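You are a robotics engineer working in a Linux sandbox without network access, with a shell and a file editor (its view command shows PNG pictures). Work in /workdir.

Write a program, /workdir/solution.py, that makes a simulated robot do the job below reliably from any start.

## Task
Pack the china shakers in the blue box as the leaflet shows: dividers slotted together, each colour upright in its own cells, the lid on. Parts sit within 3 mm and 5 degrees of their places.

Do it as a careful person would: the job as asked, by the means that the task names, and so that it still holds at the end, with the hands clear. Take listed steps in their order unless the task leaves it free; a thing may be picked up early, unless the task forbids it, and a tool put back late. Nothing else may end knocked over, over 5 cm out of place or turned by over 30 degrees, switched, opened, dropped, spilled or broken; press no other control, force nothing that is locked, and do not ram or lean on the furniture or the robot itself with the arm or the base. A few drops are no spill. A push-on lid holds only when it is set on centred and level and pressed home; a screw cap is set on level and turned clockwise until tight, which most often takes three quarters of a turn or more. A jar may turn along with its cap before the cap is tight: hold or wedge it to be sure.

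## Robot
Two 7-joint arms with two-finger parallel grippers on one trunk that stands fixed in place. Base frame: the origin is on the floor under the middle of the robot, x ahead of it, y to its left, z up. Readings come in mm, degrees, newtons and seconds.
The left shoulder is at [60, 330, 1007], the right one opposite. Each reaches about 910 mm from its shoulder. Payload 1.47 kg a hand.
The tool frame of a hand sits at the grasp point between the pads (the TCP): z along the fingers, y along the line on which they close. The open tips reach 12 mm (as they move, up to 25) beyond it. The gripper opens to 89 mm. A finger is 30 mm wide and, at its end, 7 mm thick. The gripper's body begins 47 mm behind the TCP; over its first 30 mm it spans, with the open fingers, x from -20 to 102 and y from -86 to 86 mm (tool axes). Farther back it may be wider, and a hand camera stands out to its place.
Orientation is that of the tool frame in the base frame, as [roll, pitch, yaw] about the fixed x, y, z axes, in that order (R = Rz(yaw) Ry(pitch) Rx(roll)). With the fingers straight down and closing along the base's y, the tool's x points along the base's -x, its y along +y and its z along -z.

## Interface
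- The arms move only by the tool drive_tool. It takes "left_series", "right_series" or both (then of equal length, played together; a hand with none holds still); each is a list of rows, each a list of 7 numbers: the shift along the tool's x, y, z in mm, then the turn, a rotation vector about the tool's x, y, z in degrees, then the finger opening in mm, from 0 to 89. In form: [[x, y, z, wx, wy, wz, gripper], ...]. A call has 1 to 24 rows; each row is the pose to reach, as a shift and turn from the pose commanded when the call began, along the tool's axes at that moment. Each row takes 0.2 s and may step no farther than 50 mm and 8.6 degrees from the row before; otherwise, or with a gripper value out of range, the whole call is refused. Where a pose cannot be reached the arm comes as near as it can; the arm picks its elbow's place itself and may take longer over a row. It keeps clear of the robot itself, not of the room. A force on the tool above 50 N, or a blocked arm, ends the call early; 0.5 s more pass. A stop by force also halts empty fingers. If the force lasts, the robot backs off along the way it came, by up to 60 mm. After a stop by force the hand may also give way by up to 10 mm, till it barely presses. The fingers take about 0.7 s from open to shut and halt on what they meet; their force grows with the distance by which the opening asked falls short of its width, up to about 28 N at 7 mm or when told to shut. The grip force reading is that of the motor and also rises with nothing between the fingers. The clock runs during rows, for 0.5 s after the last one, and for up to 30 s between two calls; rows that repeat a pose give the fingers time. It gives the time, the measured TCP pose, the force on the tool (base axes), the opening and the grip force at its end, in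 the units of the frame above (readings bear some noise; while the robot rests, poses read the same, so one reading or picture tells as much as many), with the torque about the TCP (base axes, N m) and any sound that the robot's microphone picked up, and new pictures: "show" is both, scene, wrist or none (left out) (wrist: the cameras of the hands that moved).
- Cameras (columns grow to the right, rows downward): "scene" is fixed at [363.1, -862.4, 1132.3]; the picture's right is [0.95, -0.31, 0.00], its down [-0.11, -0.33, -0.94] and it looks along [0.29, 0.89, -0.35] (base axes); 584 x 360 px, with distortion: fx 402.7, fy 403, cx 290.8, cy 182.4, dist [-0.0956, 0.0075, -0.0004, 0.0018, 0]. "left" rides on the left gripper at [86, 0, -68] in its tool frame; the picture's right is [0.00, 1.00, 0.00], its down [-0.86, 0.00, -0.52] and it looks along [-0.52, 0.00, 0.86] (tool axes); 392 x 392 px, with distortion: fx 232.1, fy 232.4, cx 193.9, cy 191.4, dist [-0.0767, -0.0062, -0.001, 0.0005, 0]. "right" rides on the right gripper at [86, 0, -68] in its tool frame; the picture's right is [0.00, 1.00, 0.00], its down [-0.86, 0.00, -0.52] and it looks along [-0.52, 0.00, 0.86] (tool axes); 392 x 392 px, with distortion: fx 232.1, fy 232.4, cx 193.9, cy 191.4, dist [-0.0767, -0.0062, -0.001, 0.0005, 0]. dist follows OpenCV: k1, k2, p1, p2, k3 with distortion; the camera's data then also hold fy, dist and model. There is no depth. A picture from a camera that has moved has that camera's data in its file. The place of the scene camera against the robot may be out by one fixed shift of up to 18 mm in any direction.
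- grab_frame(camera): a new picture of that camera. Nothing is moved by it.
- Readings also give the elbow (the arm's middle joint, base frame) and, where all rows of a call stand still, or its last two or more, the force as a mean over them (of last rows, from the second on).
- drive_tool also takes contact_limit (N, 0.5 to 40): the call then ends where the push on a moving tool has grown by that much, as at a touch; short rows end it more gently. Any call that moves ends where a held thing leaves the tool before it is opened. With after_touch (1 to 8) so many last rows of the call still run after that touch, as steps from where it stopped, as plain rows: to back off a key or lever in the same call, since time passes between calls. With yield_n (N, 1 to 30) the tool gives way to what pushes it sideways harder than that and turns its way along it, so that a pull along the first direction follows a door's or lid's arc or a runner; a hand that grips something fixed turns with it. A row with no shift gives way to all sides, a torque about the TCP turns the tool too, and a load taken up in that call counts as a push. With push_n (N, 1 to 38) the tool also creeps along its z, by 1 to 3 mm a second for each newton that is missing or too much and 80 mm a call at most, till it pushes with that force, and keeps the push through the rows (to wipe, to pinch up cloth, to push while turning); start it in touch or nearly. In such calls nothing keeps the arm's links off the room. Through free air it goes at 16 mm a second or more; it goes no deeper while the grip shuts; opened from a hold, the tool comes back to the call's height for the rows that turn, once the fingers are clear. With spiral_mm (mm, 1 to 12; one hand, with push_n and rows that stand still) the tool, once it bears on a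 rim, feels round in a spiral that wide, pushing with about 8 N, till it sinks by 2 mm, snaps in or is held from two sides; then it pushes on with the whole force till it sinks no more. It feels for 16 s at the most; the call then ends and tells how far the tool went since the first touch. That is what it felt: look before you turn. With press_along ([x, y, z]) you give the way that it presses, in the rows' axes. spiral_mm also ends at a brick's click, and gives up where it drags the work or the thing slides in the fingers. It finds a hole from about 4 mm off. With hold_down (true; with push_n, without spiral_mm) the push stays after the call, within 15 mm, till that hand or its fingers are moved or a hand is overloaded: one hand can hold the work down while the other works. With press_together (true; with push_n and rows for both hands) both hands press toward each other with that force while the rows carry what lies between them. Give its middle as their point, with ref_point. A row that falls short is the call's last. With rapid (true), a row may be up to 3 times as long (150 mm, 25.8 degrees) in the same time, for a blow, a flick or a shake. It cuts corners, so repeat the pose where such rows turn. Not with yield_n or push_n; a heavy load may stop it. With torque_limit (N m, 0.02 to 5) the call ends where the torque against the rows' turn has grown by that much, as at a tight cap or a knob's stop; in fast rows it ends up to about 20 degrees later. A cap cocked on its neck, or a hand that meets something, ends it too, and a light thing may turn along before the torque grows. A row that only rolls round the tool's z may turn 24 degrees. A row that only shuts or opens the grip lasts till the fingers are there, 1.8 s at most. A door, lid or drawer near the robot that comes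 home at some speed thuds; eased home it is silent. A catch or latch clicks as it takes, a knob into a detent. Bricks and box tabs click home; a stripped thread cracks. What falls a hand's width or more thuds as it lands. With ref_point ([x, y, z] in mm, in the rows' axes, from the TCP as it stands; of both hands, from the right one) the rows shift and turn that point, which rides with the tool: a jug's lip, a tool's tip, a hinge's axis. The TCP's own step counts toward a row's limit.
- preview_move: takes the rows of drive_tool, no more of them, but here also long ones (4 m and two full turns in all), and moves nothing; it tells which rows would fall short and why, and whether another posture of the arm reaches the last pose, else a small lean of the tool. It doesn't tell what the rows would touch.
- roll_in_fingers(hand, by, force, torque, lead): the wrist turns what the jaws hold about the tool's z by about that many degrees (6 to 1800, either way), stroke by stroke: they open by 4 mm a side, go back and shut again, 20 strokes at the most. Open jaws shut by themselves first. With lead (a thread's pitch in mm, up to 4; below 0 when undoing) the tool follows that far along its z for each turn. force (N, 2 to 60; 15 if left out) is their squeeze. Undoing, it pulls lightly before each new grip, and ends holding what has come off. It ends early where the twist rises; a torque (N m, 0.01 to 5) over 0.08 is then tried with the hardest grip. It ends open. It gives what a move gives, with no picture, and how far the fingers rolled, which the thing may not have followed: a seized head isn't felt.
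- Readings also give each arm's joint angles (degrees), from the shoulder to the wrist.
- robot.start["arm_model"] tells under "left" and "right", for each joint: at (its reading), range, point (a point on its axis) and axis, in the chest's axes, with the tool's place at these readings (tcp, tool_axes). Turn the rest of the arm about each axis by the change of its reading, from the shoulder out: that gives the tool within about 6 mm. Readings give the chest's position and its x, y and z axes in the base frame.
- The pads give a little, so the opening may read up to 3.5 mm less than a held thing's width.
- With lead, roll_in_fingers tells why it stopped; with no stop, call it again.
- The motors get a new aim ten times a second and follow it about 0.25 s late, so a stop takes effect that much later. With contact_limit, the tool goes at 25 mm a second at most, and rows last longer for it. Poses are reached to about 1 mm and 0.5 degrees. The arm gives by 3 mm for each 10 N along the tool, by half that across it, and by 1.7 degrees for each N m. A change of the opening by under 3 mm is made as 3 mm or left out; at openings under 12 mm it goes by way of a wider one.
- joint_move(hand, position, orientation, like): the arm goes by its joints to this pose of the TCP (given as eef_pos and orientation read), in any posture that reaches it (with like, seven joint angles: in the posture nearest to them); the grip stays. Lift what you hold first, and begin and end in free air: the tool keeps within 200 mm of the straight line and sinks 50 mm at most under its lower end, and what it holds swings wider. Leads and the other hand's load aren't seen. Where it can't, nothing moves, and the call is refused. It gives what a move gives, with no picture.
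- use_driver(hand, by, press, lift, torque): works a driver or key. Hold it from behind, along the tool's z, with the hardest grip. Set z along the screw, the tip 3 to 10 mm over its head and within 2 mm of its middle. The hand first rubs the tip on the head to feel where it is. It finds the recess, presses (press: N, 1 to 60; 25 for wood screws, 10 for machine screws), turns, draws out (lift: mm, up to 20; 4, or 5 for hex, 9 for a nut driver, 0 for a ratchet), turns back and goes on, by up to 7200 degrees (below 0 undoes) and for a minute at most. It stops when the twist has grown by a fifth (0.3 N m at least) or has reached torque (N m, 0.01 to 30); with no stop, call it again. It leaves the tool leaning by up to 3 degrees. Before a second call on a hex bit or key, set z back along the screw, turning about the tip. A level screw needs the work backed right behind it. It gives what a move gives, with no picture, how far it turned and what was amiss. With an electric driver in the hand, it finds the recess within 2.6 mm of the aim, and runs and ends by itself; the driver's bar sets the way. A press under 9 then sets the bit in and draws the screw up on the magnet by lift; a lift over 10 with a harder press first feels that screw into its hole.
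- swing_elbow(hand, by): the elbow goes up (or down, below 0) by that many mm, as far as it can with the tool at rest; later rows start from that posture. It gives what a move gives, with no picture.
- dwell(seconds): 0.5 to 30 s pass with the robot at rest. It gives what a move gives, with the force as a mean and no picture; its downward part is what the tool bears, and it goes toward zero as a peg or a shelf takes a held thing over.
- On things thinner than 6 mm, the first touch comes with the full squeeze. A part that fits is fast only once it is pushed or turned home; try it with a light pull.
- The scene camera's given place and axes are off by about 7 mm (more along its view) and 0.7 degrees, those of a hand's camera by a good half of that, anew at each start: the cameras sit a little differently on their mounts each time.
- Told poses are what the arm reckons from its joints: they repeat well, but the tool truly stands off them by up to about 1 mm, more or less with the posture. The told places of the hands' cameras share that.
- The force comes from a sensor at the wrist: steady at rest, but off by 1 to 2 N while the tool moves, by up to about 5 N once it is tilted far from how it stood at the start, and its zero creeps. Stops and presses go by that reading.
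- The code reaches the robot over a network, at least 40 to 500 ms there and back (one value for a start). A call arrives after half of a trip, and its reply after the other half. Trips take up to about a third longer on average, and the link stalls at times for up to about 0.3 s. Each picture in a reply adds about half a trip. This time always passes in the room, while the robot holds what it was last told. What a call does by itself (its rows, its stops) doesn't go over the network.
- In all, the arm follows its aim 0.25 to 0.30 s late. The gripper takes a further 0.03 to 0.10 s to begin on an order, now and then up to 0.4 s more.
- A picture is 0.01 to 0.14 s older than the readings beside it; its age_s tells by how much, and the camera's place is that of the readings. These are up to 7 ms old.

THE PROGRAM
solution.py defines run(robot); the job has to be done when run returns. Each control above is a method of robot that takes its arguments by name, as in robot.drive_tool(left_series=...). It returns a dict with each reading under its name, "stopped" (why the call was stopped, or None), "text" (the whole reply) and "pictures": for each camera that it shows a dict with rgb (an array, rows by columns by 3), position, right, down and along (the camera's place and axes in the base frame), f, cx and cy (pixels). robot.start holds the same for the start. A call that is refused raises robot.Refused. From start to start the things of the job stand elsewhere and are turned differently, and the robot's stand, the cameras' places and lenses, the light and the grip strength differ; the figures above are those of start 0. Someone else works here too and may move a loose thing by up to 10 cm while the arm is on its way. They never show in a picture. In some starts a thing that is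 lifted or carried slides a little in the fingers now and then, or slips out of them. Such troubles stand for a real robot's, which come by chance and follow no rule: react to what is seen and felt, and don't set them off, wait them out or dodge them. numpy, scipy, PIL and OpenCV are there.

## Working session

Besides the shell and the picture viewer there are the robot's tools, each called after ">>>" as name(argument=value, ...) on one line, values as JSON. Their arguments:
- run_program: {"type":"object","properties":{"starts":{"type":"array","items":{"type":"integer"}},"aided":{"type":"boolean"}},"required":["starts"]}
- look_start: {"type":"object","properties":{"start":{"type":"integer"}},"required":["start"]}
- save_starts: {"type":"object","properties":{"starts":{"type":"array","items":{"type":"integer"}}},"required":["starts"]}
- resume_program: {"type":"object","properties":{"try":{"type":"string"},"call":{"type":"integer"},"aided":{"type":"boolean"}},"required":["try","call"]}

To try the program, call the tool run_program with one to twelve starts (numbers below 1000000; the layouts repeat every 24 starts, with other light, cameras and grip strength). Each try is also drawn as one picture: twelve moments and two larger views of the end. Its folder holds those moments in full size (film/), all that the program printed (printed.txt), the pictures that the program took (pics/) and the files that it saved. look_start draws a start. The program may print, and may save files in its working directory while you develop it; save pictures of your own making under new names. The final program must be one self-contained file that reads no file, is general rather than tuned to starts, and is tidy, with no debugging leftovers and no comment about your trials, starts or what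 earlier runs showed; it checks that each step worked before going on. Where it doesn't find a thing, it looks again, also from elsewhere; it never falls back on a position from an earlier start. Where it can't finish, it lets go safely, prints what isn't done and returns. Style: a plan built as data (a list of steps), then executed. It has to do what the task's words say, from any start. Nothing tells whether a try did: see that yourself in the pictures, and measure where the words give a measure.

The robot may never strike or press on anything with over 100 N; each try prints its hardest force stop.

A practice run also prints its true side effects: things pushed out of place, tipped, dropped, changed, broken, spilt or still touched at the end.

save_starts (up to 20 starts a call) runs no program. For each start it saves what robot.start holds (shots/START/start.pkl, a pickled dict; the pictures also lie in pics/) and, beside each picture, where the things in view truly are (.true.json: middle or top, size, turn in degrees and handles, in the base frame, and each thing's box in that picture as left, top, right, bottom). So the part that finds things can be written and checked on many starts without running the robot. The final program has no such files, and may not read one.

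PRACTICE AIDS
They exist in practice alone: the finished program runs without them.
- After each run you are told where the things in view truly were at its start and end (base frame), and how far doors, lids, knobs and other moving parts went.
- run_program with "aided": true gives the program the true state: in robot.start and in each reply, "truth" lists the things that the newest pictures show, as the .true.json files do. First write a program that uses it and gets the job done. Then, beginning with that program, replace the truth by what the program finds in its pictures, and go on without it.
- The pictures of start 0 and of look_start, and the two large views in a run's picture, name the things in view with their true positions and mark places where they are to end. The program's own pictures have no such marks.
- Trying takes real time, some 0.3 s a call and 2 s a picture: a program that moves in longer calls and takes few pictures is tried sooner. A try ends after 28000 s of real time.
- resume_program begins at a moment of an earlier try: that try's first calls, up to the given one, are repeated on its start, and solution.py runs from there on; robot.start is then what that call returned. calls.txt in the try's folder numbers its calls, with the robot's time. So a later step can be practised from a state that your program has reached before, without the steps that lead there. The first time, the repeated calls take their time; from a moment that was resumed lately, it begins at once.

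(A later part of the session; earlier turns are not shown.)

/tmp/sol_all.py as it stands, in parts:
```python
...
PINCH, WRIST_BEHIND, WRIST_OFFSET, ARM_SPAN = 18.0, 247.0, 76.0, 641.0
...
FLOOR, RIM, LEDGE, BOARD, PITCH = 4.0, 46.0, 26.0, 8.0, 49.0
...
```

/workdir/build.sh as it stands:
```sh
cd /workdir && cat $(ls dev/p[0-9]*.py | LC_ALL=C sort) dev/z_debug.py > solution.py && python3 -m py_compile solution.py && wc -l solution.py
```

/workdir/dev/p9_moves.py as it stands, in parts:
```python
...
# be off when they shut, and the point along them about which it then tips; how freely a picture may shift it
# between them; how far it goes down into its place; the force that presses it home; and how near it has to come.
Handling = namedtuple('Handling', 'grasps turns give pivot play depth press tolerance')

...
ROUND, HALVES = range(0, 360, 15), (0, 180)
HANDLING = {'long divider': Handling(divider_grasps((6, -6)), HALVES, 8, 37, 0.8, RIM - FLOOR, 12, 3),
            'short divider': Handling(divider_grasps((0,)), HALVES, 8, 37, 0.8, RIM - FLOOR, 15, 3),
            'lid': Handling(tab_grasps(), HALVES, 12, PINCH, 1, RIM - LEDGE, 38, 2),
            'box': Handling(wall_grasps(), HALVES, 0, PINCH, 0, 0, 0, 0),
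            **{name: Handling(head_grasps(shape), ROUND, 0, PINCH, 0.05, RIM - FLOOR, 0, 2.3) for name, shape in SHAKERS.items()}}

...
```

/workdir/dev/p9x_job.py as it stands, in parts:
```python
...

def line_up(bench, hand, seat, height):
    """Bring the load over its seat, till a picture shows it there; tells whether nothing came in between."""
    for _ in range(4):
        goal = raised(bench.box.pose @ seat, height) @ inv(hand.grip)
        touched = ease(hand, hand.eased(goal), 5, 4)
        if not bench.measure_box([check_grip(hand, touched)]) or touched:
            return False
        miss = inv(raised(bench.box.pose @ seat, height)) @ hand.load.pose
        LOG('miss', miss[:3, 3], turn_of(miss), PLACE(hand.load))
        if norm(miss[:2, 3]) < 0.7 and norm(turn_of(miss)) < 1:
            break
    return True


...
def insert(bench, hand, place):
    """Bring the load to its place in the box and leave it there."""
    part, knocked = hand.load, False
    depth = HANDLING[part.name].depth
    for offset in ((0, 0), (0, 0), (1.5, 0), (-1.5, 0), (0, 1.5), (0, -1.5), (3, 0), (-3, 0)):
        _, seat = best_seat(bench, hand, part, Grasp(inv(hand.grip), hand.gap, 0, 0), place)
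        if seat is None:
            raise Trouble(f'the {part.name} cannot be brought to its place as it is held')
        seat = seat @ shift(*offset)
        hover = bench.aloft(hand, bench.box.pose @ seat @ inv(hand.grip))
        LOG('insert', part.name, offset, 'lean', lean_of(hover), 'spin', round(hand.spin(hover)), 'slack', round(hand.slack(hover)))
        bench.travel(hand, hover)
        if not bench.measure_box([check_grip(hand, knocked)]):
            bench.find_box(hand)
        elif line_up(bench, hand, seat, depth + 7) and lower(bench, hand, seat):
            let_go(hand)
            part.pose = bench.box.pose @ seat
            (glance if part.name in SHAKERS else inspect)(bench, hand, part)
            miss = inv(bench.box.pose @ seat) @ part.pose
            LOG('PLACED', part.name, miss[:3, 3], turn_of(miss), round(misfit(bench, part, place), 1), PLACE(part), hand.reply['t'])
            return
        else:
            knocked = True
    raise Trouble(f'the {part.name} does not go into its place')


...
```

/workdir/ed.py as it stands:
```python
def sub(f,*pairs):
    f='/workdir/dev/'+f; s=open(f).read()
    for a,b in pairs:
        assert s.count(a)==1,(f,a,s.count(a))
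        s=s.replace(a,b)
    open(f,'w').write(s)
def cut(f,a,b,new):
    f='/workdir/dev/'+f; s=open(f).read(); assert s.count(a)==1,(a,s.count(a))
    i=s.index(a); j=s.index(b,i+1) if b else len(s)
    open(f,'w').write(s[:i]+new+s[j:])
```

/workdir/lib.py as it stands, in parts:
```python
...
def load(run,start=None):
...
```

View /workdir/runs/015_start53/film.png

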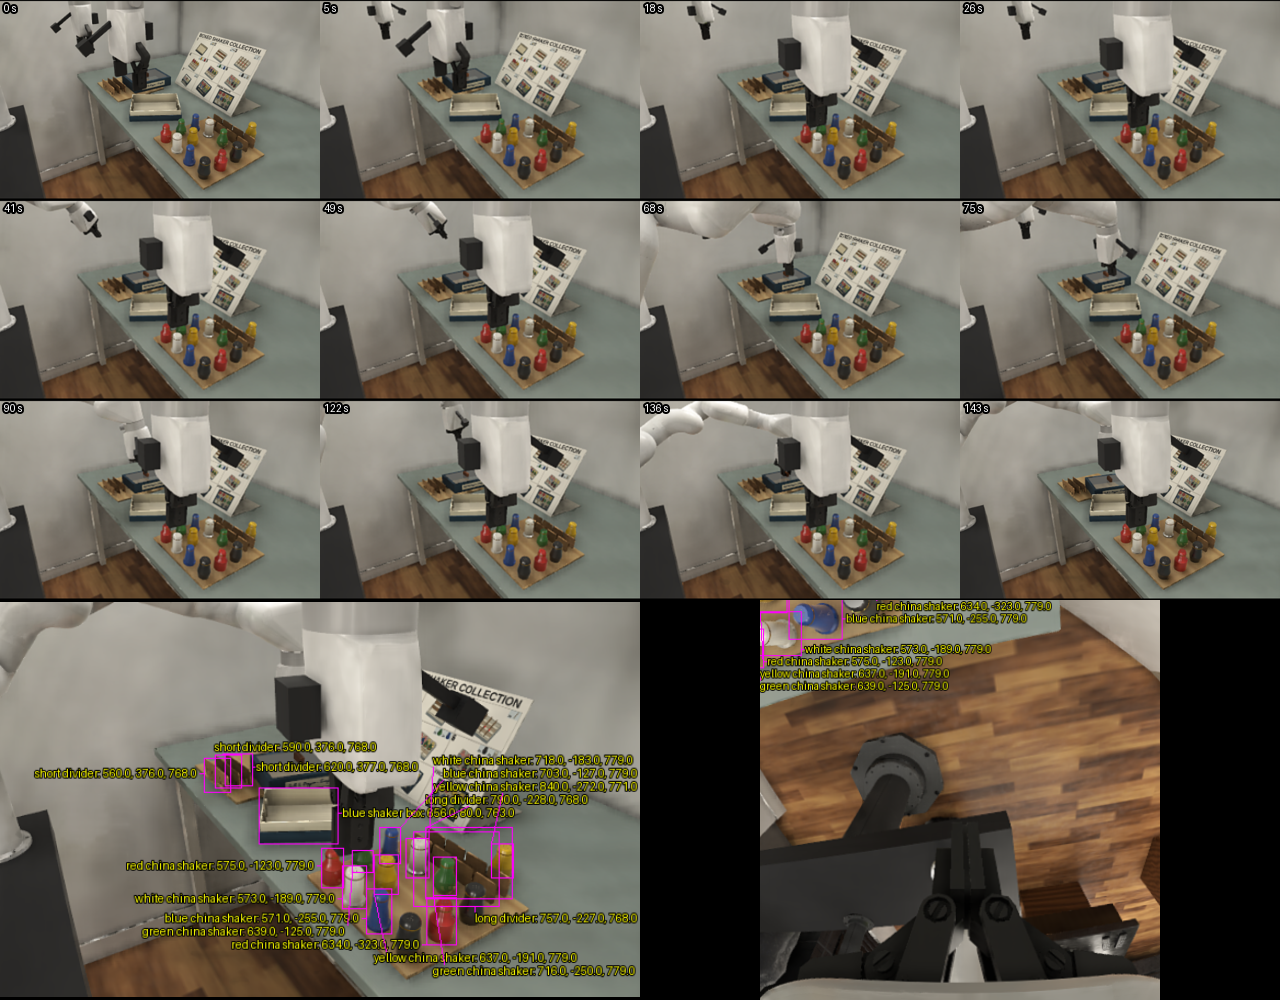

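```bash
cd /workdir && tail -22 runs/015_start53/dbg.txt | cut -c1-220; ls runs/015_start53 runs/015_start53/film; tail -12 runs/015_start53/calls.txt | cut -c1-260; cat dev/lidtest.py
```

```text
elbow -119 -63 [37. -34. -38. 127. -20. 82. 20.] [16. -28. -23. 128. -11. 79. 10.] [0. 58. 14.9] [0.5 0.1]
calib [9.7 9. 9.3 8.3 9.8 8.8] [0.3 -0. -0.7 0.8 3. -0.8 0.2 -0. 0.1] [-0.3 0. -0.3 -3.5 1.3 1.4 -0.3 0.3 -0.1]
stock 22 20 {} 89.5
#0 see lid [764.1 346.9 780.9] 0 0.91 825 
clasp left lid [764.1 346.9 780.9] 0 lean [0. 0.1] spin 87 cost 16.1 128.3
#1 see lid [764.4 346.7 781.] 0 0.82 229 
#2 see lid [764.3 346.8 781.3] 0 0.84 223 
#3 see lid [764.4 346.9 781.4] 0 0.66 164 
shut 14.1 12 [0.2 -0.3 0.5] [0.2 0.4 0.] F [-0.4 0. 0.2]
#4 grip lid [0.1 -0. -0.3] [0.1 0.1 0.] 0.88 
Traceback (most recent call last): File "solution.py", line 2093, in run _run(_Robot(robot)) ~~~~^^^^^^^^^^^^^^^ File "solution.py", line 2118, in _run bench.travel(hand, bench.aloft(hand, bench.box.pose @ seat @ inv(han
cpu 42
runs/015_start53:
calls.txt
dbg.txt
film
film.png
pics
printed.txt
snaps.pkl
solution.py

runs/015_start53/film:
00_0s.png
01_5s.png
02_18s.png
03_26s.png
04_41s.png
05_49s.png
06_68s.png
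07_75s.png
08_90s.png
09_122s.png
10_136s.png
11_143s.png
51 128.3 s grab_frame
52 130.8 s drive_tool
53 130.9 s grab_frame
54 133.0 s drive_tool
55 133.0 s grab_frame
56 135.8 s drive_tool
57 135.8 s grab_frame
58 136.9 s drive_tool
59 138.8 s drive_tool
60 138.8 s grab_frame
61 141.4 s drive_tool
62 142.8 s drive_tool
def _run(robot):
    bench = Bench(robot)
    for hand in sorted(bench.hands, key=lambda hand: abs(hand.pose[1, 3])):
        hand.order = 0.0
        hand.repose(hand.rest)
        hand.open_to(0)
    bench.take_stock([])
    steps = PLAN[-1:]
    hand = fetch(bench, steps); part = hand.load
    for _ in range(2):
        _, seat = best_seat(bench, hand, part, Grasp(inv(hand.grip), hand.gap, 0, 0), steps[0].place)
        bench.travel(hand, bench.aloft(hand, bench.box.pose @ seat @ inv(hand.grip)))
        if bench.measure_box([check_grip(hand)]): break
        bench.find_box(hand)
    line_up(bench, hand, seat, 27)
    start = hand.pose; height = (inv(bench.box.pose @ seat) @ start @ hand.grip)[2, 3]
    f0 = hand.force
    for level in list(range(24, -1, -2)) + list(range(-2, -30, -2)):
        goal = raised(start, level - height)
        s = hand.drive([goal, goal, goal] if level > 4 else [shift(z=-2) @ hand.pose] * 3)
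        LOG('lid', level, round(height + hand.pose[2, 3] - start[2, 3], 1), (hand.pose - start)[:2, 3], hand.force - f0, hand.reply[hand.side + '_wrist_torque'], s)
        if s or hand.force[2] - f0[2] > 25: break
    check_grip(hand)
    LOG(hand.reply['text'])
    ease(hand, raised(hand.pose, -40), 1.5, 38)
    LOG('after press', round(height + hand.pose[2, 3] - start[2, 3], 1), hand.force - f0, hand.reply['text'][:400])
    check_grip(hand)
    ease(hand, raised(hand.pose, 8), 1, 2.5)
    LOG('after pull', round(height + hand.pose[2, 3] - start[2, 3], 1), hand.force - f0)
    ease(hand, raised(hand.pose, -10), 1, 3)
    let_go(hand)
    inspect(bench, hand, part)
    miss = inv(bench.box.pose @ seat) @ part.pose
    LOG('PLACED', miss[:3, 3], turn_of(miss))
    bench.use(None)
```

```bash
cd /workdir && python3 -c "
import cv2,numpy as np
ims=[cv2.imread('runs/015_start53/film/'+f) for f in ('00_0s.png','10_136s.png','11_143s.png')]
print(ims[0].shape)
h,w=ims[0].shape[:2]
cr=[cv2.resize(i[int(h*.2):int(h*.65),int(w*.2):int(w*.65)],None,fx=2,fy=2,interpolation=cv2.INTER_CUBIC) for i in ims]
cv2.imwrite('v/a.png',np.hstack(cr))"; tail -c 600 runs/015_start53/dbg.txt; cat runs/015_start53/printed.txt | tail -20
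```

```text
(400, 640, 3)
solution.py", line 2118, in _run bench.travel(hand, bench.aloft(hand, bench.box.pose @ seat @ inv(hand.grip))) ~~~~~~~~~~~~^^^^^^^^^^^^^^^^^^^^^^^^^^^^^^^^^^^^^^^^^^^^^^^^^^^^^^^^^^^^^^^^^ File "solution.py", line 1185, in travel hand.move(*goals or [goal]) ~~~~~~~~~^^^^^^^^^^^^^^^^^^ File "solution.py", line 576, in move raise Trouble(f'the {self.side} hand did not arrive ({stopped or f"{distance:.0f} mm, {angle:.0f} degrees off"})') <run_path>.Trouble: the left hand did not arrive (stopped in row 4 (left hand): the held thing left the tool; the commanded pose is now the measured one)
cpu 42
, line 1185, in travel
    hand.move(*goals or [goal])
    ~~~~~~~~~^^^^^^^^^^^^^^^^^^
  File "solution.py", line 576, in move
    raise Trouble(f'the {self.side} hand did not arrive ({stopped or f"{distance:.0f} mm, {angle:.0f} degrees off"})')
<run_path>.Trouble: the left hand did not arrive (stopped in row 4 (left hand): the held thing left the tool; the commanded pose is now the measured one)
```

View /workdir/v/a.png

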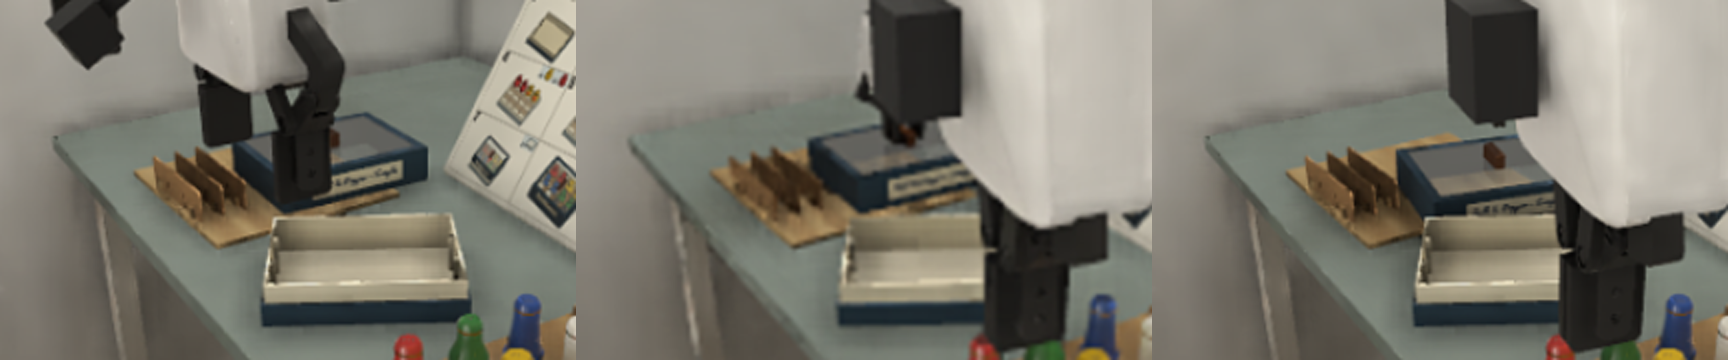

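```bash
cd /workdir && grep -v "^elbow" runs/015_start50/dbg.txt | cut -c1-330 | tail -42
```

```text
stock 22 19 {} 86.3
#0 see lid [306.6 716.8 781.2] 0 0.94 813 
clasp left lid [306.6 716.8 781.2] 0 lean [0. -0.] spin -16 cost 10.3 125.2
#1 see lid [306.3 716.7 781.7] 0 0.89 229 
#2 see lid [306.3 716.7 781.7] 0 0.82 223 
#3 see lid [306.2 716.8 781.5] 0 0.67 163 
shut 14.0 12 [-0.6 -0.5 -0.] [-0.1 -0. -0.1] F [0.5 0. 0.]
#4 grip lid [0.1 -0. 0.4] [0.1 0. 0.] 0.72 
#5 grip lid [0.1 -0. 0.4] [0.1 -0.1 0.] 0.76 
#6 measure_box [-0.6 -0.1 -0. 0.] 0.95 138 true[0. 0.1 0.1] t0 y-0.5
#7 grip lid [0.1 -0. 0.4] [0.1 -0.1 0.] 0.68 
#8 measure_box [-0.3 -1.1 0.1 0.3] 0.43 142 true[0.3 1.2 0.] t0 y-0.9
lid 24 24.7 [0.1 0.4] [0.1 0.4 -0.2] [-0.03, 0.01, 0.02] None
lid 22 22.3 [0.3 0.6] [0.1 0.4 -0.4] [-0.04, 0.01, 0.01] None
lid 20 19.6 [0.6 -0.6] [0. 0. -0.1] [0.02, -0.01, 0.01] None
lid 18 18.1 [-0.6 -0.4] [0.1 -0.1 -0.2] [0.05, 0.02, 0.02] None
lid 16 15.5 [-0.8 0.6] [0. 0. 0.] [0.03, -0.01, 0.01] None
lid 14 14.4 [0.3 -0.5] [0.1 -0.2 0.2] [0.05, 0.0, 0.02] None
lid 12 12.0 [0.4 0.9] [0.3 -0.1 -0.2] [0.04, 0.03, 0.02] None
lid 10 10.2 [0.4 -0.5] [-0.1 0. -0.1] [0.02, -0.03, 0.03] None
lid 8 7.9 [-0.6 -0.4] [0. 0. -0.5] [0.03, -0.02, 0.03] None
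lid 6 6.1 [0.6 0.3] [0. -0.1 0.] [0.03, -0.01, 0.01] None
lid 4 4.1 [0.1 0.2] [-0.1 -0.4 -0.1] [0.09, -0.01, 0.02] None
lid 2 1.8 [0.2 0.2] [0.2 -0.1 -0.3] [0.04, 0.02, 0.02] None
lid 0 0.9 [0.3 0.4] [0. 0. 0.7] [-0.04, 0.13, 0.02] None
lid -2 0.7 [0.6 0.2] [-1.7 -0.8 5.6] [0.47, -0.11, 0.02] None
lid -4 0.5 [0.7 0.5] [-2.4 -0.6 10.6] [-0.12, 0.21, 0.02] None
lid -6 0.5 [0.8 0.6] [-4.9 -2.1 14.2] [0.33, 0.11, 0.17] None
lid -8 0.4 [0.8 0.6] [-4.5 -2.6 18.1] [-0.11, 0.29, 0.03] None
lid -10 0.3 [0.7 0.7] [-6.7 -3.1 21.9] [0.27, 0.2, 0.21] None
lid -12 0.2 [0.8 0.8] [-8.6 -3.9 26.] [0.28, 0.25, 0.2] None
#9 grip lid [0.1 -0. 0.1] [0.3 -0.2 -0.1] 0.57 
t: 168.5 left_eef_pos: [464.5, 467.9, 837.4] left_orientation: [179.7, -0.1, 69.8] left_ft_force: [-8.7, -4.1, 24.8] left_mean force: [-8.62, -3.95, 25.07] left_wrist_torque: [0.28, 0.25, 0.2] left_finger_gap: 14.0 left_grasp_force: 28.3 left_joint angles: [-27.4, 3.7, 8.5, 136.4, -0.7, 39.7, 51.5] left_elbow: [125.8, 356.0, 129
ease row 4 (left hand): F passed its limit at [0.3 0.3 40.2] 0.2 F [-0.1 0.1 0.2] gap 14.0
after press 0.2 [0. 0.3 1.4] t: 170.7 left_eef_pos: [464.8, 468.2, 837.6] left_orientation: [179.8, -0.1, 69.8] left_ft_force: [-0.1, 0.1, 0.2] left_wrist_torque: [0.0, -0.04, 0.03] left_finger_gap: 14.0 left_grasp_force: 27.7 left_joint angles: [-27.3, 3.7, 8.5, 136.3, -0.7, 39.9, 51.5] left_elbow: [125.8, 356.0, 1296.1] right_
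#10 grip lid [0.1 -0. 0.1] [0.2 -0.2 -0.] 0.59 
ease row 1 (left hand): F changed by as much [0.3 0. -8.] 0.2 F [-0.3 -0.8 0.6] gap 14.0
after pull 0.3 [-0.2 -0.6 1.8]
ease row 1 (left hand): F changed by as much [0.2 0.2 10.] 0.1 F [-0.7 -0.3 1.1] gap 14.0
#11 see lid [466.4 467.7 799.5] 0 0.86 845 
PLACED [1.1 1.2 0.5] [0. -0.1 0.3]
cpu 55
```

```bash
cd /workdir && python3 - <<'E'
from ed import *
sub('p9_moves.py',
("# between them; how far it goes down into its place; the force that presses it home; and how near it has to come.\nHandling = namedtuple('Handling', 'grasps turns give pivot play depth press tolerance')",
 "# between them; how far over its place it is lined up, and how far of that it goes into the box; the force that\n# presses it home; and how near it has to come.\nHandling = namedtuple('Handling', 'grasps turns give pivot play hover depth press tolerance')"),
("HALVES, 8, 37, 0.8, RIM - FLOOR, 12, 3)","HALVES, 8, 37, 0.8, 49, RIM - FLOOR, 12, 3)"),
("HALVES, 8, 37, 0.8, RIM - FLOOR, 15, 3)","HALVES, 8, 37, 0.8, 49, RIM - FLOOR, 15, 3)"),
("HALVES, 12, PINCH, 1, RIM - LEDGE, 38, 2)","HALVES, 12, PINCH, 1, 64, RIM - LEDGE, 35, 2.5)"),
("HALVES, 0, PINCH, 0, 0, 0, 0)","HALVES, 0, PINCH, 0, 0, 0, 0, 0)"),
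("ROUND, 0, PINCH, 0.05, RIM - FLOOR, 0, 2.3)","ROUND, 0, PINCH, 0.05, 49, RIM - FLOOR, 0, 2.3)"))
sub('p9x_job.py',
("def line_up(bench, hand, seat, height):\n    \"\"\"Bring the load over its seat, till a picture shows it there; tells whether nothing came in between.\"\"\"\n",
 "def line_up(bench, hand, seat):\n    \"\"\"Bring the load over its seat, till a picture shows it there; tells whether nothing came in between.\"\"\"\n    height = HANDLING[hand.load.name].hover\n"),
("    depth = HANDLING[part.name].depth\n    for offset","    for offset"),
("line_up(bench, hand, seat, depth + 7)","line_up(bench, hand, seat)"))
E
sh build.sh
```

```text
2107 solution.py
```

>>> run_program(starts=[60,61,62,63,74], aided=true)

```text
start 60: the program ran to its end; ended at 1286 s after 411 calls; force stops 0; side effects: none; picture: runs/016_start60/film.png
truly, at the start (base frame, mm): blue shaker box middle [632.0, 154.0, 763.0], turned -77.0 degrees; long divider middle [765.0, -170.0, 768.0], turned -90.0 degrees; long divider middle [798.0, -170.0, 768.0], turned -90.0 degrees; short divider middle [554.0, 439.0, 768.0], turned -85.0 degrees; short divider middle [584.0, 442.0, 768.0], turned -85.0 degrees; short divider middle [614.0, 444.0, 768.0], turned -85.0 degrees; red china shaker middle [862.0, -148.0, 771.0], turned 94.0 degrees; red china shaker middle [569.0, -98.0, 779.0], turned -15.0 degrees; yellow china shaker middle [707.0, -227.0, 779.0], turned 4.0 degrees; yellow china shaker middle [644.0, -137.0, 779.0], turned -90.0 degrees; blue china shaker middle [530.0, -209.0, 775.0], turned -28.0 degrees; blue china shaker middle [642.0, 8.0, 755.0], turned -167.0 degrees; green china shaker middle [557.0, 38.0, 756.0], turned -169.0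 degrees; green china shaker middle [869.0, -243.0, 771.0], turned 14.0 degrees; white china shaker middle [769.0, 21.0, 757.0], turned -158.0 degrees; white china shaker middle [644.0, -203.0, 779.0], turned -90.0 degrees
truly, at the end (base frame, mm): blue shaker box middle [632.0, 154.0, 763.0], turned -77.0 degrees; long divider middle [765.0, -170.0, 768.0], turned -90.0 degrees; long divider middle [798.0, -170.0, 768.0], turned -90.0 degrees; short divider middle [554.0, 439.0, 768.0], turned -85.0 degrees; short divider middle [584.0, 442.0, 768.0], turned -85.0 degrees; short divider middle [614.0, 444.0, 768.0], turned -85.0 degrees; red china shaker middle [862.0, -148.0, 771.0], turned 94.0 degrees; red china shaker middle [569.0, -98.0, 779.0], turned -15.0 degrees; yellow china shaker middle [707.0, -227.0, 779.0], turned 4.0 degrees; yellow china shaker middle [644.0, -137.0, 779.0], turned -90.0 degrees; blue china shaker middle [620.0, -61.0, 779.0], turned 3.0 degrees; blue china shaker middle [642.0, 8.0, 755.0], turned -167.0 degrees; green china shaker middle [557.0, 38.0, 756.0], turned -169.0 degrees; green china shaker middle [869.0, -243.0, 771.0], turned 14.0 degrees; white china shaker middle [769.0, 21.0, 757.0], turned -158.0 degrees; white china shaker middle [644.0, -203.0, 779.0], turned -90.0 degrees
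the blue is not where it should be
the blue is not where it should be
the blue is not where it should be
the blue is not where it should be
the blue is not where it should be
Not done: long divider, long divider, short divider, short divider, short divider, red, red, yellow, yellow, blue, blue, green, green, white, white, black, black, lid

start 61: the program ran to its end; ended at 1318 s after 667 calls; force stops 0; side effects: sh black1 broken; picture: runs/016_start61/film.png
truly, at the start (base frame, mm): blue shaker box middle [605.0, 97.0, 763.0], turned -98.0 degrees; long divider middle [752.0, -197.0, 768.0], turned -91.0 degrees; long divider middle [785.0, -197.0, 768.0], turned -91.0 degrees; short divider middle [553.0, 381.0, 768.0], turned -79.0 degrees; short divider middle [583.0, 387.0, 768.0], turned -79.0 degrees; short divider middle [612.0, 392.0, 768.0], turned -79.0 degrees; red china shaker middle [630.0, -295.0, 779.0], turned -91.0 degrees; red china shaker middle [819.0, -76.0, 771.0], turned 112.0 degrees; yellow china shaker middle [849.0, -258.0, 771.0], turned 122.0 degrees; yellow china shaker middle [631.0, -163.0, 779.0], turned -91.0 degrees; blue china shaker middle [566.0, -228.0, 779.0], turned -91.0 degrees; blue china shaker middle [696.0, -97.0, 779.0], turned -91.0 degrees; green china shaker middle [568.0, -97.0, 779.0], turned 66.0 degrees; green china shaker middle [694.0, -295.0, 779.0], turned -91.0 degrees; white china shaker middle [567.0, -162.0, 779.0], turned -91.0 degrees; white china shaker middle [671.0, -233.0, 779.0], turned 163.0 degrees
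truly, at the end (base frame, mm): blue shaker box middle [607.0, 97.0, 763.0], turned -98.0 degrees; long divider middle [632.0, 94.0, 764.0], turned -98.0 degrees; long divider middle [582.0, 100.0, 764.0], turned 82.0 degrees; short divider middle [613.0, 146.0, 764.0], turned -8.0 degrees; short divider middle [607.0, 97.0, 764.0], turned -8.0 degrees; short divider middle [600.0, 48.0, 764.0], turned -8.0 degrees; red china shaker middle [665.0, 164.0, 775.0], turned -54.0 degrees; red china shaker middle [660.0, 115.0, 775.0], turned 104.0 degrees; yellow china shaker middle [646.0, 17.0, 775.0], turned -170.0 degrees; yellow china shaker middle [652.0, 65.0, 775.0], turned -53.0 degrees; blue china shaker middle [616.0, 171.0, 775.0], turned -84.0 degrees; blue china shaker middle [610.0, 122.0, 775.0], turned -99.0 degrees; green china shaker middle [603.0, 72.0, 775.0], turned 28.0 degrees; green china shaker middle [597.0, 25.0, 775.0], turned -9.0 degrees; white china shaker middle [567.0, 176.0, 775.0], turned -98.0 degrees; white china shaker middle [560.0, 127.0, 775.0], turned -174.0 degrees
the left hand did not arrive (stopped in row 6 (left hand): the held thing left the tool; the commanded pose is now the measured one)
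the right hand did not arrive (stopped in row 6 (right hand): the held thing left the tool; the commanded pose is now the measured one)
no black is to be seen
no black is to be seen
no black is to be seen
Not done: black, lid

start 62: the program ran to its end; ended at 226 s after 64 calls; force stops 0; side effects: none; picture: runs/016_start62/film.png
truly, at the start (base frame, mm): blue shaker box middle [597.0, 114.0, 763.0], turned 105.0 degrees; long divider middle [765.0, -220.0, 768.0], turned -90.0 degrees; long divider middle [798.0, -220.0, 768.0], turned -90.0 degrees; short divider middle [547.0, 386.0, 768.0], turned -90.0 degrees; short divider middle [577.0, 387.0, 768.0], turned -90.0 degrees; short divider middle [607.0, 387.0, 768.0], turned -90.0 degrees; red china shaker middle [848.0, -162.0, 771.0], turned 62.0 degrees; red china shaker middle [562.0, -104.0, 779.0], turned -180.0 degrees; yellow china shaker middle [708.0, -253.0, 779.0], turned -90.0 degrees; yellow china shaker middle [652.0, -210.0, 779.0], turned -10.0 degrees; blue china shaker middle [580.0, -253.0, 779.0], turned -90.0 degrees; blue china shaker middle [730.0, -39.0, 755.0], turned -1.0 degrees; green china shaker middle [639.0, -17.0, 756.0], turned -9.0 degrees; green china shaker middle [851.0, -240.0, 771.0], turned 1.0 degrees; white china shaker middle [580.0, -187.0, 779.0], turned -90.0 degrees; white china shaker middle [719.0, -330.0, 779.0], turned -56.0 degrees
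truly, at the end (base frame, mm): blue shaker box middle [597.0, 114.0, 763.0], turned 105.0 degrees; long divider middle [765.0, -220.0, 768.0], turned -90.0 degrees; long divider middle [798.0, -220.0, 768.0], turned -90.0 degrees; short divider middle [547.0, 386.0, 768.0], turned -90.0 degrees; short divider middle [577.0, 387.0, 768.0], turned -90.0 degrees; short divider middle [607.0, 387.0, 768.0], turned -90.0 degrees; red china shaker middle [848.0, -162.0, 771.0], turned 62.0 degrees; red china shaker middle [562.0, -104.0, 779.0], turned -180.0 degrees; yellow china shaker middle [708.0, -253.0, 779.0], turned -90.0 degrees; yellow china shaker middle [652.0, -210.0, 779.0], turned -10.0 degrees; blue china shaker middle [580.0, -253.0, 779.0], turned -90.0 degrees; blue china shaker middle [730.0, -39.0, 755.0], turned -1.0 degrees; green china shaker middle [639.0, -17.0, 756.0], turned -9.0 degrees; green china shaker middle [851.0, -240.0, 771.0], turned 1.0 degrees; white china shaker middle [580.0, -187.0, 779.0], turned -90.0 degrees; white china shaker middle [719.0, -330.0, 779.0], turned -56.0 degrees
the box is not to be seen
the box is not to be seen
the box is not to be seen
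the box is not to be seen
the box is not to be seen
Not done: long divider, long divider, short divider, short divider, short divider, red, red, yellow, yellow, blue, blue, green, green, white, white, black, black, lid

start 63: the program ran to its end; ended at 1416 s after 722 calls; force stops 1, the hardest at 168 N; side effects: none; picture: runs/016_start63/film.png
truly, at the start (base frame, mm): blue shaker box middle [678.0, 191.0, 763.0], turned 69.0 degrees; long divider middle [763.0, -132.0, 768.0], turned -91.0 degrees; long divider middle [796.0, -133.0, 768.0], turned -91.0 degrees; short divider middle [569.0, 520.0, 768.0], turned -101.0 degrees; short divider middle [599.0, 514.0, 768.0], turned -101.0 degrees; short divider middle [628.0, 509.0, 768.0], turned -101.0 degrees; red china shaker middle [854.0, -58.0, 771.0], turned 12.0 degrees; red china shaker middle [549.0, 23.0, 775.0], turned -179.0 degrees; yellow china shaker middle [705.0, -164.0, 779.0], turned -91.0 degrees; yellow china shaker middle [858.0, -116.0, 771.0], turned -93.0 degrees; blue china shaker middle [554.0, -146.0, 779.0], turned -127.0 degrees; blue china shaker middle [685.0, 23.0, 775.0], turned 57.0 degrees; green china shaker middle [649.0, -49.0, 779.0], turned 165.0 degrees; green china shaker middle [689.0, -242.0, 779.0], turned 56.0 degrees; white china shaker middle [557.0, -77.0, 779.0], turned 8.0 degrees; white china shaker middle [641.0, -163.0, 779.0], turned -91.0 degrees
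truly, at the end (base frame, mm): blue shaker box middle [636.0, 159.0, 763.0], turned 68.0 degrees; long divider middle [659.0, 150.0, 764.0], turned -112.0 degrees; long divider middle [613.0, 168.0, 764.0], turned -112.0 degrees; short divider middle [654.0, 205.0, 764.0], turned 158.0 degrees; short divider middle [636.0, 160.0, 764.0], turned 158.0 degrees; short divider middle [617.0, 113.0, 764.0], turned 158.0 degrees; red china shaker middle [691.0, 164.0, 775.0], turned 51.0 degrees; red china shaker middle [708.0, 210.0, 775.0], turned -134.0 degrees; yellow china shaker middle [671.0, 118.0, 775.0], turned -68.0 degrees; yellow china shaker middle [653.0, 73.0, 775.0], turned -55.0 degrees; blue china shaker middle [663.0, 228.0, 775.0], turned -149.0 degrees; blue china shaker middle [645.0, 182.0, 775.0], turned 113.0 degrees; green china shaker middle [627.0, 136.0, 775.0], turned 173.0 degrees; green china shaker middle [609.0, 92.0, 775.0], turned 34.0 degrees; white china shaker middle [618.0, 245.0, 775.0], turned 46.0 degrees; white china shaker middle [599.0, 201.0, 775.0], turned -83.0 degrees
the left hand did not arrive (stopped in row 21 (left hand): the force on the tool passed its limit at 168 N (the readings are from after the stop); the commanded pose is now the measured one)
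the blue shaker found no footing
The box is packed and closed.

start 74: the program ran to its end; ended at 982 s after 411 calls; force stops 0; side effects: none; picture: runs/016_start74/film.png
truly, at the start (base frame, mm): blue shaker box middle [465.0, 467.0, 763.0], turned 159.0 degrees; long divider middle [752.0, 307.0, 768.0], turned -44.0 degrees; long divider middle [775.0, 330.0, 768.0], turned -44.0 degrees; short divider middle [181.0, 605.0, 768.0], turned -48.0 degrees; short divider middle [204.0, 625.0, 768.0], turned -48.0 degrees; short divider middle [226.0, 645.0, 768.0], turned -48.0 degrees; red china shaker middle [739.0, 151.0, 779.0], turned -44.0 degrees; red china shaker middle [512.0, 251.0, 779.0], turned -51.0 degrees; yellow china shaker middle [748.0, 261.0, 779.0], turned -131.0 degrees; yellow china shaker middle [825.0, 399.0, 771.0], turned -33.0 degrees; blue china shaker middle [647.0, 151.0, 779.0], turned -44.0 degrees; blue china shaker middle [596.0, 365.0, 775.0], turned 51.0 degrees; green china shaker middle [597.0, 289.0, 779.0], turned -44.0 degrees; green china shaker middle [801.0, 181.0, 779.0], turned 48.0 degrees; white china shaker middle [599.0, 197.0, 779.0], turned -44.0 degrees; white china shaker middle [691.0, 197.0, 779.0], turned -44.0 degrees
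truly, at the end (base frame, mm): blue shaker box middle [464.0, 467.0, 763.0], turned 159.0 degrees; long divider middle [455.0, 444.0, 764.0], turned -21.0 degrees; long divider middle [473.0, 491.0, 764.0], turned -21.0 degrees; short divider middle [181.0, 605.0, 768.0], turned -48.0 degrees; short divider middle [204.0, 625.0, 768.0], turned -48.0 degrees; short divider middle [226.0, 645.0, 768.0], turned -48.0 degrees; red china shaker middle [739.0, 151.0, 779.0], turned -44.0 degrees; red china shaker middle [500.0, 281.0, 771.0], turned -36.0 degrees; yellow china shaker middle [748.0, 261.0, 779.0], turned -132.0 degrees; yellow china shaker middle [825.0, 399.0, 771.0], turned -33.0 degrees; blue china shaker middle [647.0, 151.0, 779.0], turned -44.0 degrees; blue china shaker middle [639.0, 441.0, 771.0], turned 95.0 degrees; green china shaker middle [597.0, 289.0, 779.0], turned -44.0 degrees; green china shaker middle [801.0, 181.0, 779.0], turned 47.0 degrees; white china shaker middle [599.0, 197.0, 779.0], turned -44.0 degrees; white china shaker middle [691.0, 197.0, 779.0], turned -44.0 degrees
the short divider is not where it should be
the short divider is not where it should be
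the short divider is not where it should be
the short divider is not where it should be
the short divider is not where it should be
Not done: short divider, short divider, short divider, red, red, yellow, yellow, blue, blue, green, green, white, white, black, black, lid
```

```bash
cd /workdir; grep -n -B14 -A8 "168 N" runs/016_start63/dbg.txt | cut -c1-250
```

```text
35-#15 grip white [0. 0. 0.6] [-0. 0. 0.] 0.89 true[-1.5 1. -0.9] t0
36-#16 grip white [0. 0.1 0.5] [-0. 0. -0.] 0.85 true[-1.9 0.8 -1.] t0
37-ease None [1.1 -0.7 0.5] 0.2 F [-0.2 -0.1 -0.3] gap 30.1
38-ease row 13 (left hand): F changed by as much [0.8 -0.5 16.7] 0.2 F [-0.2 -0.2 0.6] gap 30.1
39-#17 see white [579.5 -59.6 779.4] 0 0.96 129 true[-0.5 0.6 -0.4] t0
40-box_way [680.2 190.2 740. -111.6] [568.2 158.2 740. -87.6] []
41-#18 see red [550.2 21.8 775.3] 19 0.87 450 true[-1.2 1.2 -0.3] t18
42-relay red (array([740., 440., 748.]), 0)
43-clasp left red [550.2 21.8 775.3] 19 lean [0.2 -12.8] spin -36 cost 5.2 272.7
44-#19 see red [549.7 21.6 775.4] 19 0.82 165 true[-0.7 1.4 -0.4] t18
45-#20 see red [549.6 21.6 775.5] 19 0.77 165 true[-0.6 1.4 -0.5] t18
46-#21 see red [549.6 21.5 775.6] 19 0.74 162 true[-0.6 1.5 -0.6] t18
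47-shut 24.1 23.8 [0.2 0.1 -0.3] [-0.1 0.1 -0.2] F [-0.1 0.1 0.3]
48-#22 grip red [0. 0.2 0.1] [-0. 0. 0.] 0.76 true[-0.9 1.2 -0.4] t18
49:TROUBLE the left hand did not arrive (stopped in row 21 (left hand): the force on the tool passed its limit at 168 N (the readings are from after the stop); the commanded pose is now the measured one)
50-#23 grip red [-0.1 0.1 -0.7] [-0. 0. 0.] 0.71 true[-0.9 0.2 -0.5] t0
51-ease row 15 (left hand): F changed by as much [-0.1 -0.3 14.1] 0.1 F [0.1 0. 0.3] gap 24.1
52-stock 22 14 {} 379.9
53-box_way [680.4 190.2 739.9 -111.5] [568.4 174.2 739.9 -87.5] []
54-#24 see blue [686.5 21.9 775.8] 16 0.93 391 true[-1.5 1.1 -0.8] t16
55-relay blue (array([740., 440., 748.]), 0)
56-clasp left blue [686.5 21.9 775.8] 16 lean [-1.8 -9.9] spin -51 cost 4.6 425.5
57-#25 see blue [686.2 21.4 776.1] 16 0.94 147 true[-1.2 1.6 -1.1] t16
```

```bash
cd /workdir && grep -h "PLACED\|TROUBLE\|SLIP\|SOUND\|stock\|box_way\|relay\|slid\|cpu" runs/016_start63/dbg.txt | cut -c1-200
```

```text
stock 22 21 {'long divider': 1} 109.1
stock 9 22 {} 145.3
box_way [680.2 190.2 740. -111.6] [568.2 158.2 740. -87.6] []
relay black (array([600., -120., 748.]), 0)
box_way [680.2 190.2 740. -111.6] [568.2 158.2 740. -87.6] []
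relay blue (array([560., 360., 740.]), 0)
box_way [680.2 190.2 740. -111.6] [568.2 158.2 740. -87.6] []
relay white (array([580., -60., 748.]), 0)
box_way [680.2 190.2 740. -111.6] [568.2 158.2 740. -87.6] []
relay red (array([740., 440., 748.]), 0)
TROUBLE the left hand did not arrive (stopped in row 21 (left hand): the force on the tool passed its limit at 168 N (the readings are from after the stop); the commanded pose is now the measured one)
stock 22 14 {} 379.9
box_way [680.4 190.2 739.9 -111.5] [568.4 174.2 739.9 -87.5] []
relay blue (array([740., 440., 748.]), 0)
TROUBLE the blue shaker found no footing
stock 22 14 {} 533.0
box_way [680.5 190.3 739.9 -111.5] [632.5 158.3 739.9 -111.5] []
slid None [0. -0.5 0.5] [680.5 190.3 739.9 -111.5] [632.5 158.3 739.9 -111.5]
PLACED long divider [-2. -0.3 0.2] [0. -0.3 -0.] 0.7 TRUE[-1.1 -0.6 0.] t0 646.6
PLACED long divider [-1.3 0.4 0.4] [-0.5 0. 0.] 0.5 TRUE[-1.2 -0.2 0.] t0 699.2
PLACED short divider [-1. 0.3 0.3] [0.2 -0.3 0.1] 0.4 TRUE[-0.2 -0.8 0.] t0 761.7
PLACED short divider [-2. 0.7 0.6] [-0.1 -0.3 -0.2] 0.8 TRUE[0.9 0.4 0.] t0 818.5
PLACED short divider [-0. -0.5 0.3] [-0.1 -0.2 -0.2] 0.2 TRUE[-0.4 -0.5 0.] t0 878.8
PLACED red [-0.9 0.9 0.2] [0.1 -0. -0.] 0.5 TRUE[0.8 1.3 0.] t0 914.1
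PLACED red [0. -0.6 -0.1] [0. 0.4 0.] 0.3 TRUE[1.1 -1. 0.] t0 952.9
PLACED yellow [-1.1 1.2 0.4] [-0. -0. -0.] 0.7 TRUE[0.5 1.6 0.] t0 988.2
PLACED yellow [-1.2 0.5 0.2] [0. 0.1 0.] 0.5 TRUE[0.5 0.1 0.] t0 1023.9
PLACED blue [0.1 0.1 0.4] [-0. 0.1 0.] 0.2 TRUE[0.6 0.8 0.] t0 1061.0
PLACED blue [0.1 -0. 0.3] [-0.1 0.1 -0.] 0.2 TRUE[0.2 0.3 0.] t0 1096.0
PLACED green [0.2 -1.1 0.2] [-0.2 0.1 0.] 0.4 TRUE[-0.2 -0.3 0.] t0 1128.3
PLACED green [-0.1 0.9 0.1] [0.1 0. 0.] 0.4 TRUE[1.3 -0.1 0.] t0 1167.3
PLACED white [0.8 -0.1 0.5] [0. 0.1 -0.] 0.4 TRUE[0.4 0.3 0.] t0 1208.0
PLACED white [0.3 0.1 0.3] [0.1 -0. -0.] 0.2 TRUE[1. 0.1 0.] t0 1246.3
PLACED black [1.5 -1.4 0.1] [0. 0. 0.] 0.9  1280.7
PLACED black [-1.5 -0.3 -0.] [-0.2 0.1 0.] 0.6  1315.7
PLACED lid [-1. 2. 0.3] [0.2 0.2 0.] 0.9  1410.3
cpu 261
```

```bash
cd /workdir && grep -h "PLACED\|TROUBLE\|SLIP\|SOUND\|stock\|box_way\|relay\|slid\|cpu" runs/016_start61/dbg.txt | cut -c1-200; grep -n -B9 -A3 "held thing left" runs/016_start61/dbg.txt | cut -c1-200
```

```text
stock 22 20 {} 81.2
box_way [603.9 96.4 740. -97.6] [] []
PLACED long divider [-1.6 -0.6 0.4] [0.1 -0.1 0.] 0.6 TRUE[-0.5 0.7 0.] t0 175.1
PLACED long divider [-0.7 0.2 0.1] [-0. 0.1 -0.] 0.2 TRUE[-0.6 0.2 0.] t0 236.6
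TROUBLE the left hand did not arrive (stopped in row 6 (left hand): the held thing left the tool; the commanded pose is now the measured one)
stock 22 13 {} 320.5
PLACED short divider [-0.2 0.5 -0.] [-0.2 -0.4 0.2] 0.2 TRUE[-0.4 -0.9 0.] t0 410.5
PLACED short divider [-0.4 -0.2 -0.4] [-0.4 -0.4 -0.] 0.2 TRUE[0. 0. 0.] t0 467.6
PLACED short divider [-0. -0.5 -0.] [-0.2 -0.3 0.] 0.2 TRUE[0.5 -0.1 0.] t0 526.1
PLACED red [0.2 1.3 0.3] [0.5 -0.1 -0.] 0.5 TRUE[-0.9 -0.9 0.] t0 564.9
PLACED red [0.6 0.4 0.] [0.1 0.3 0.] 0.4 TRUE[-0.7 1. 0.] t0 599.2
PLACED yellow [-0.4 -0.4 0.6] [-0. -0.1 0.] 0.4 TRUE[0.9 0. 0.] t0 634.2
PLACED yellow [-0.2 -0.8 0.3] [0.1 -0. -0.] 0.4 TRUE[0.3 0.8 0.] t0 673.2
PLACED blue [-0.2 0.7 0.4] [0. 0.1 -0.] 0.3 TRUE[-1. -1.4 0.] t0 707.2
PLACED blue [-0. -0. 0.3] [-0.1 0.1 0.] 0.1 TRUE[-0.7 -0.5 0.] t0 740.7
PLACED green [-0.3 -0.9 0.2] [0. -0. 0.] 0.4 TRUE[0.8 -0.5 0.] t0 773.3
PLACED green [0.1 0. 0.2] [0. 0.2 0.] 0.1 TRUE[-0.8 0.1 0.] t0 808.9
PLACED white [-0.8 -0.2 0.5] [-0. 0.1 0.] 0.4 TRUE[0.8 -1.6 0.] t0 844.0
PLACED white [-0.9 0.2 0.5] [-0. 0.2 0.] 0.4 TRUE[1.3 -1.7 0.] t0 880.0
TROUBLE the right hand did not arrive (stopped in row 6 (right hand): the held thing left the tool; the commanded pose is now the measured one)
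SOUND heard: crash
stock 22 14 {'black': 1} 957.7
stock 9 17 {'black': 1} 991.6
stock 3 21 {'black': 1} 1012.9
PLACED black [-0.6 1.8 0.] [-0. 0.1 0.] 0.8  1060.3
TROUBLE no black is to be seen
stock 22 14 {'black': 1} 1125.1
stock 9 17 {'black': 1} 1156.1
stock 3 20 {'black': 1} 1173.8
TROUBLE no black is to be seen
stock 22 14 {'black': 1} 1251.6
stock 9 17 {'black': 1} 1281.7
stock 3 21 {'black': 1} 1300.8
TROUBLE no black is to be seen
cpu 258
44-PLACED long divider [-0.7 0.2 0.1] [-0. 0.1 -0.] 0.2 TRUE[-0.6 0.2 0.] t0 236.6
45-elbow -89 -62 [28. -30. -31. 127. -15. 80. 15.] [17. -28. -23. 127. -10. 79. 10.] [1.1 27.1 6.2] [0.2 0.]
46-#22 see short divider [552.3 380.7 767.3] 0 0.84 350 true[0.7 0.3 0.7] t0 y0.4
47-clasp left short divider [552.3 380.7 767.3] 0 lean [-0.2 -0.] spin -85 cost 11.4 251.6
48-#23 see short divider [551.5 380.8 767.5] 0 0.78 102 true[1.5 0.2 0.5] t0 y0.5
49-#24 see short divider [551.5 380.6 768.1] 0 0.72 108 true[1.5 0.4 -0.1] t0 y0.5
50-#25 see short divider [551.6 380.4 768.3] 0 0.75 112 true[1.4 0.6 -0.3] t0 y0.5
51-shut 2.9 3 [0.1 0.7 -0.3] [-0.1 -0.2 -0.2] F [-0.2 -0.3 0.1]
52-#26 grip short divider [-0.2 -0.1 2.8] [0. 0.2 0.1] 0.83 true[1.9 0.4 2.3] t0 y-0.4
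53:TROUBLE the left hand did not arrive (stopped in row 6 (left hand): the held thing left the tool; the commanded pose is now the measured one)
54-stock 22 13 {} 320.5
55-#27 see short divider [552.4 382. 767.1] 1 0.83 350 true[0.6 1. 0.9] t0 y0.5
56-clasp left short divider [552.4 382. 767.1] 1 lean [-0.6 0.5] spin -86 cost 11.5 362.4
--
293-#164 measure_box [0. 0. 0.1 0.] 0.94 184 true[1.4 0.9 -0.3] t0 y-0.3
294-#165 see white [559.5 126.6 775.8] 0 0.81 126 true[0.5 0.4 -0.8] t0
295-PLACED white [-0.9 0.2 0.5] [-0. 0.2 0.] 0.4 TRUE[1.3 -1.7 0.] t0 880.0
296-clasp right black [545.7 -310.1 778.8] 0 lean [-0. 0.] spin -2 cost 12.9 880.0
297-#166 see black [545.3 -309.9 778.6] 0 0.73 142 
298-#167 see black [545.1 -310. 778.6] 0 0.79 144 
299-#168 see black [545.1 -310.2 779.] 0 0.76 137 
300-shut 31.7 30.4 [0.3 -0.3 -0.1] [0.4 0. 0.3] F [-0.5 0.4 -0.2]
301-#169 grip black [0. -0. -1.] [0. -0. -0.] 0.69 
302:TROUBLE the right hand did not arrive (stopped in row 6 (right hand): the held thing left the tool; the commanded pose is now the measured one)
303-SOUND heard: crash
304-stock 22 14 {'black': 1} 957.7
305-elbow 80 57 [-21. -23. 43. 137. 33. 28. 76.] [-10. -20. 34. 138. 24. 26. 82.] [6.9 -22. 6.2] [0.6 0.]
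```

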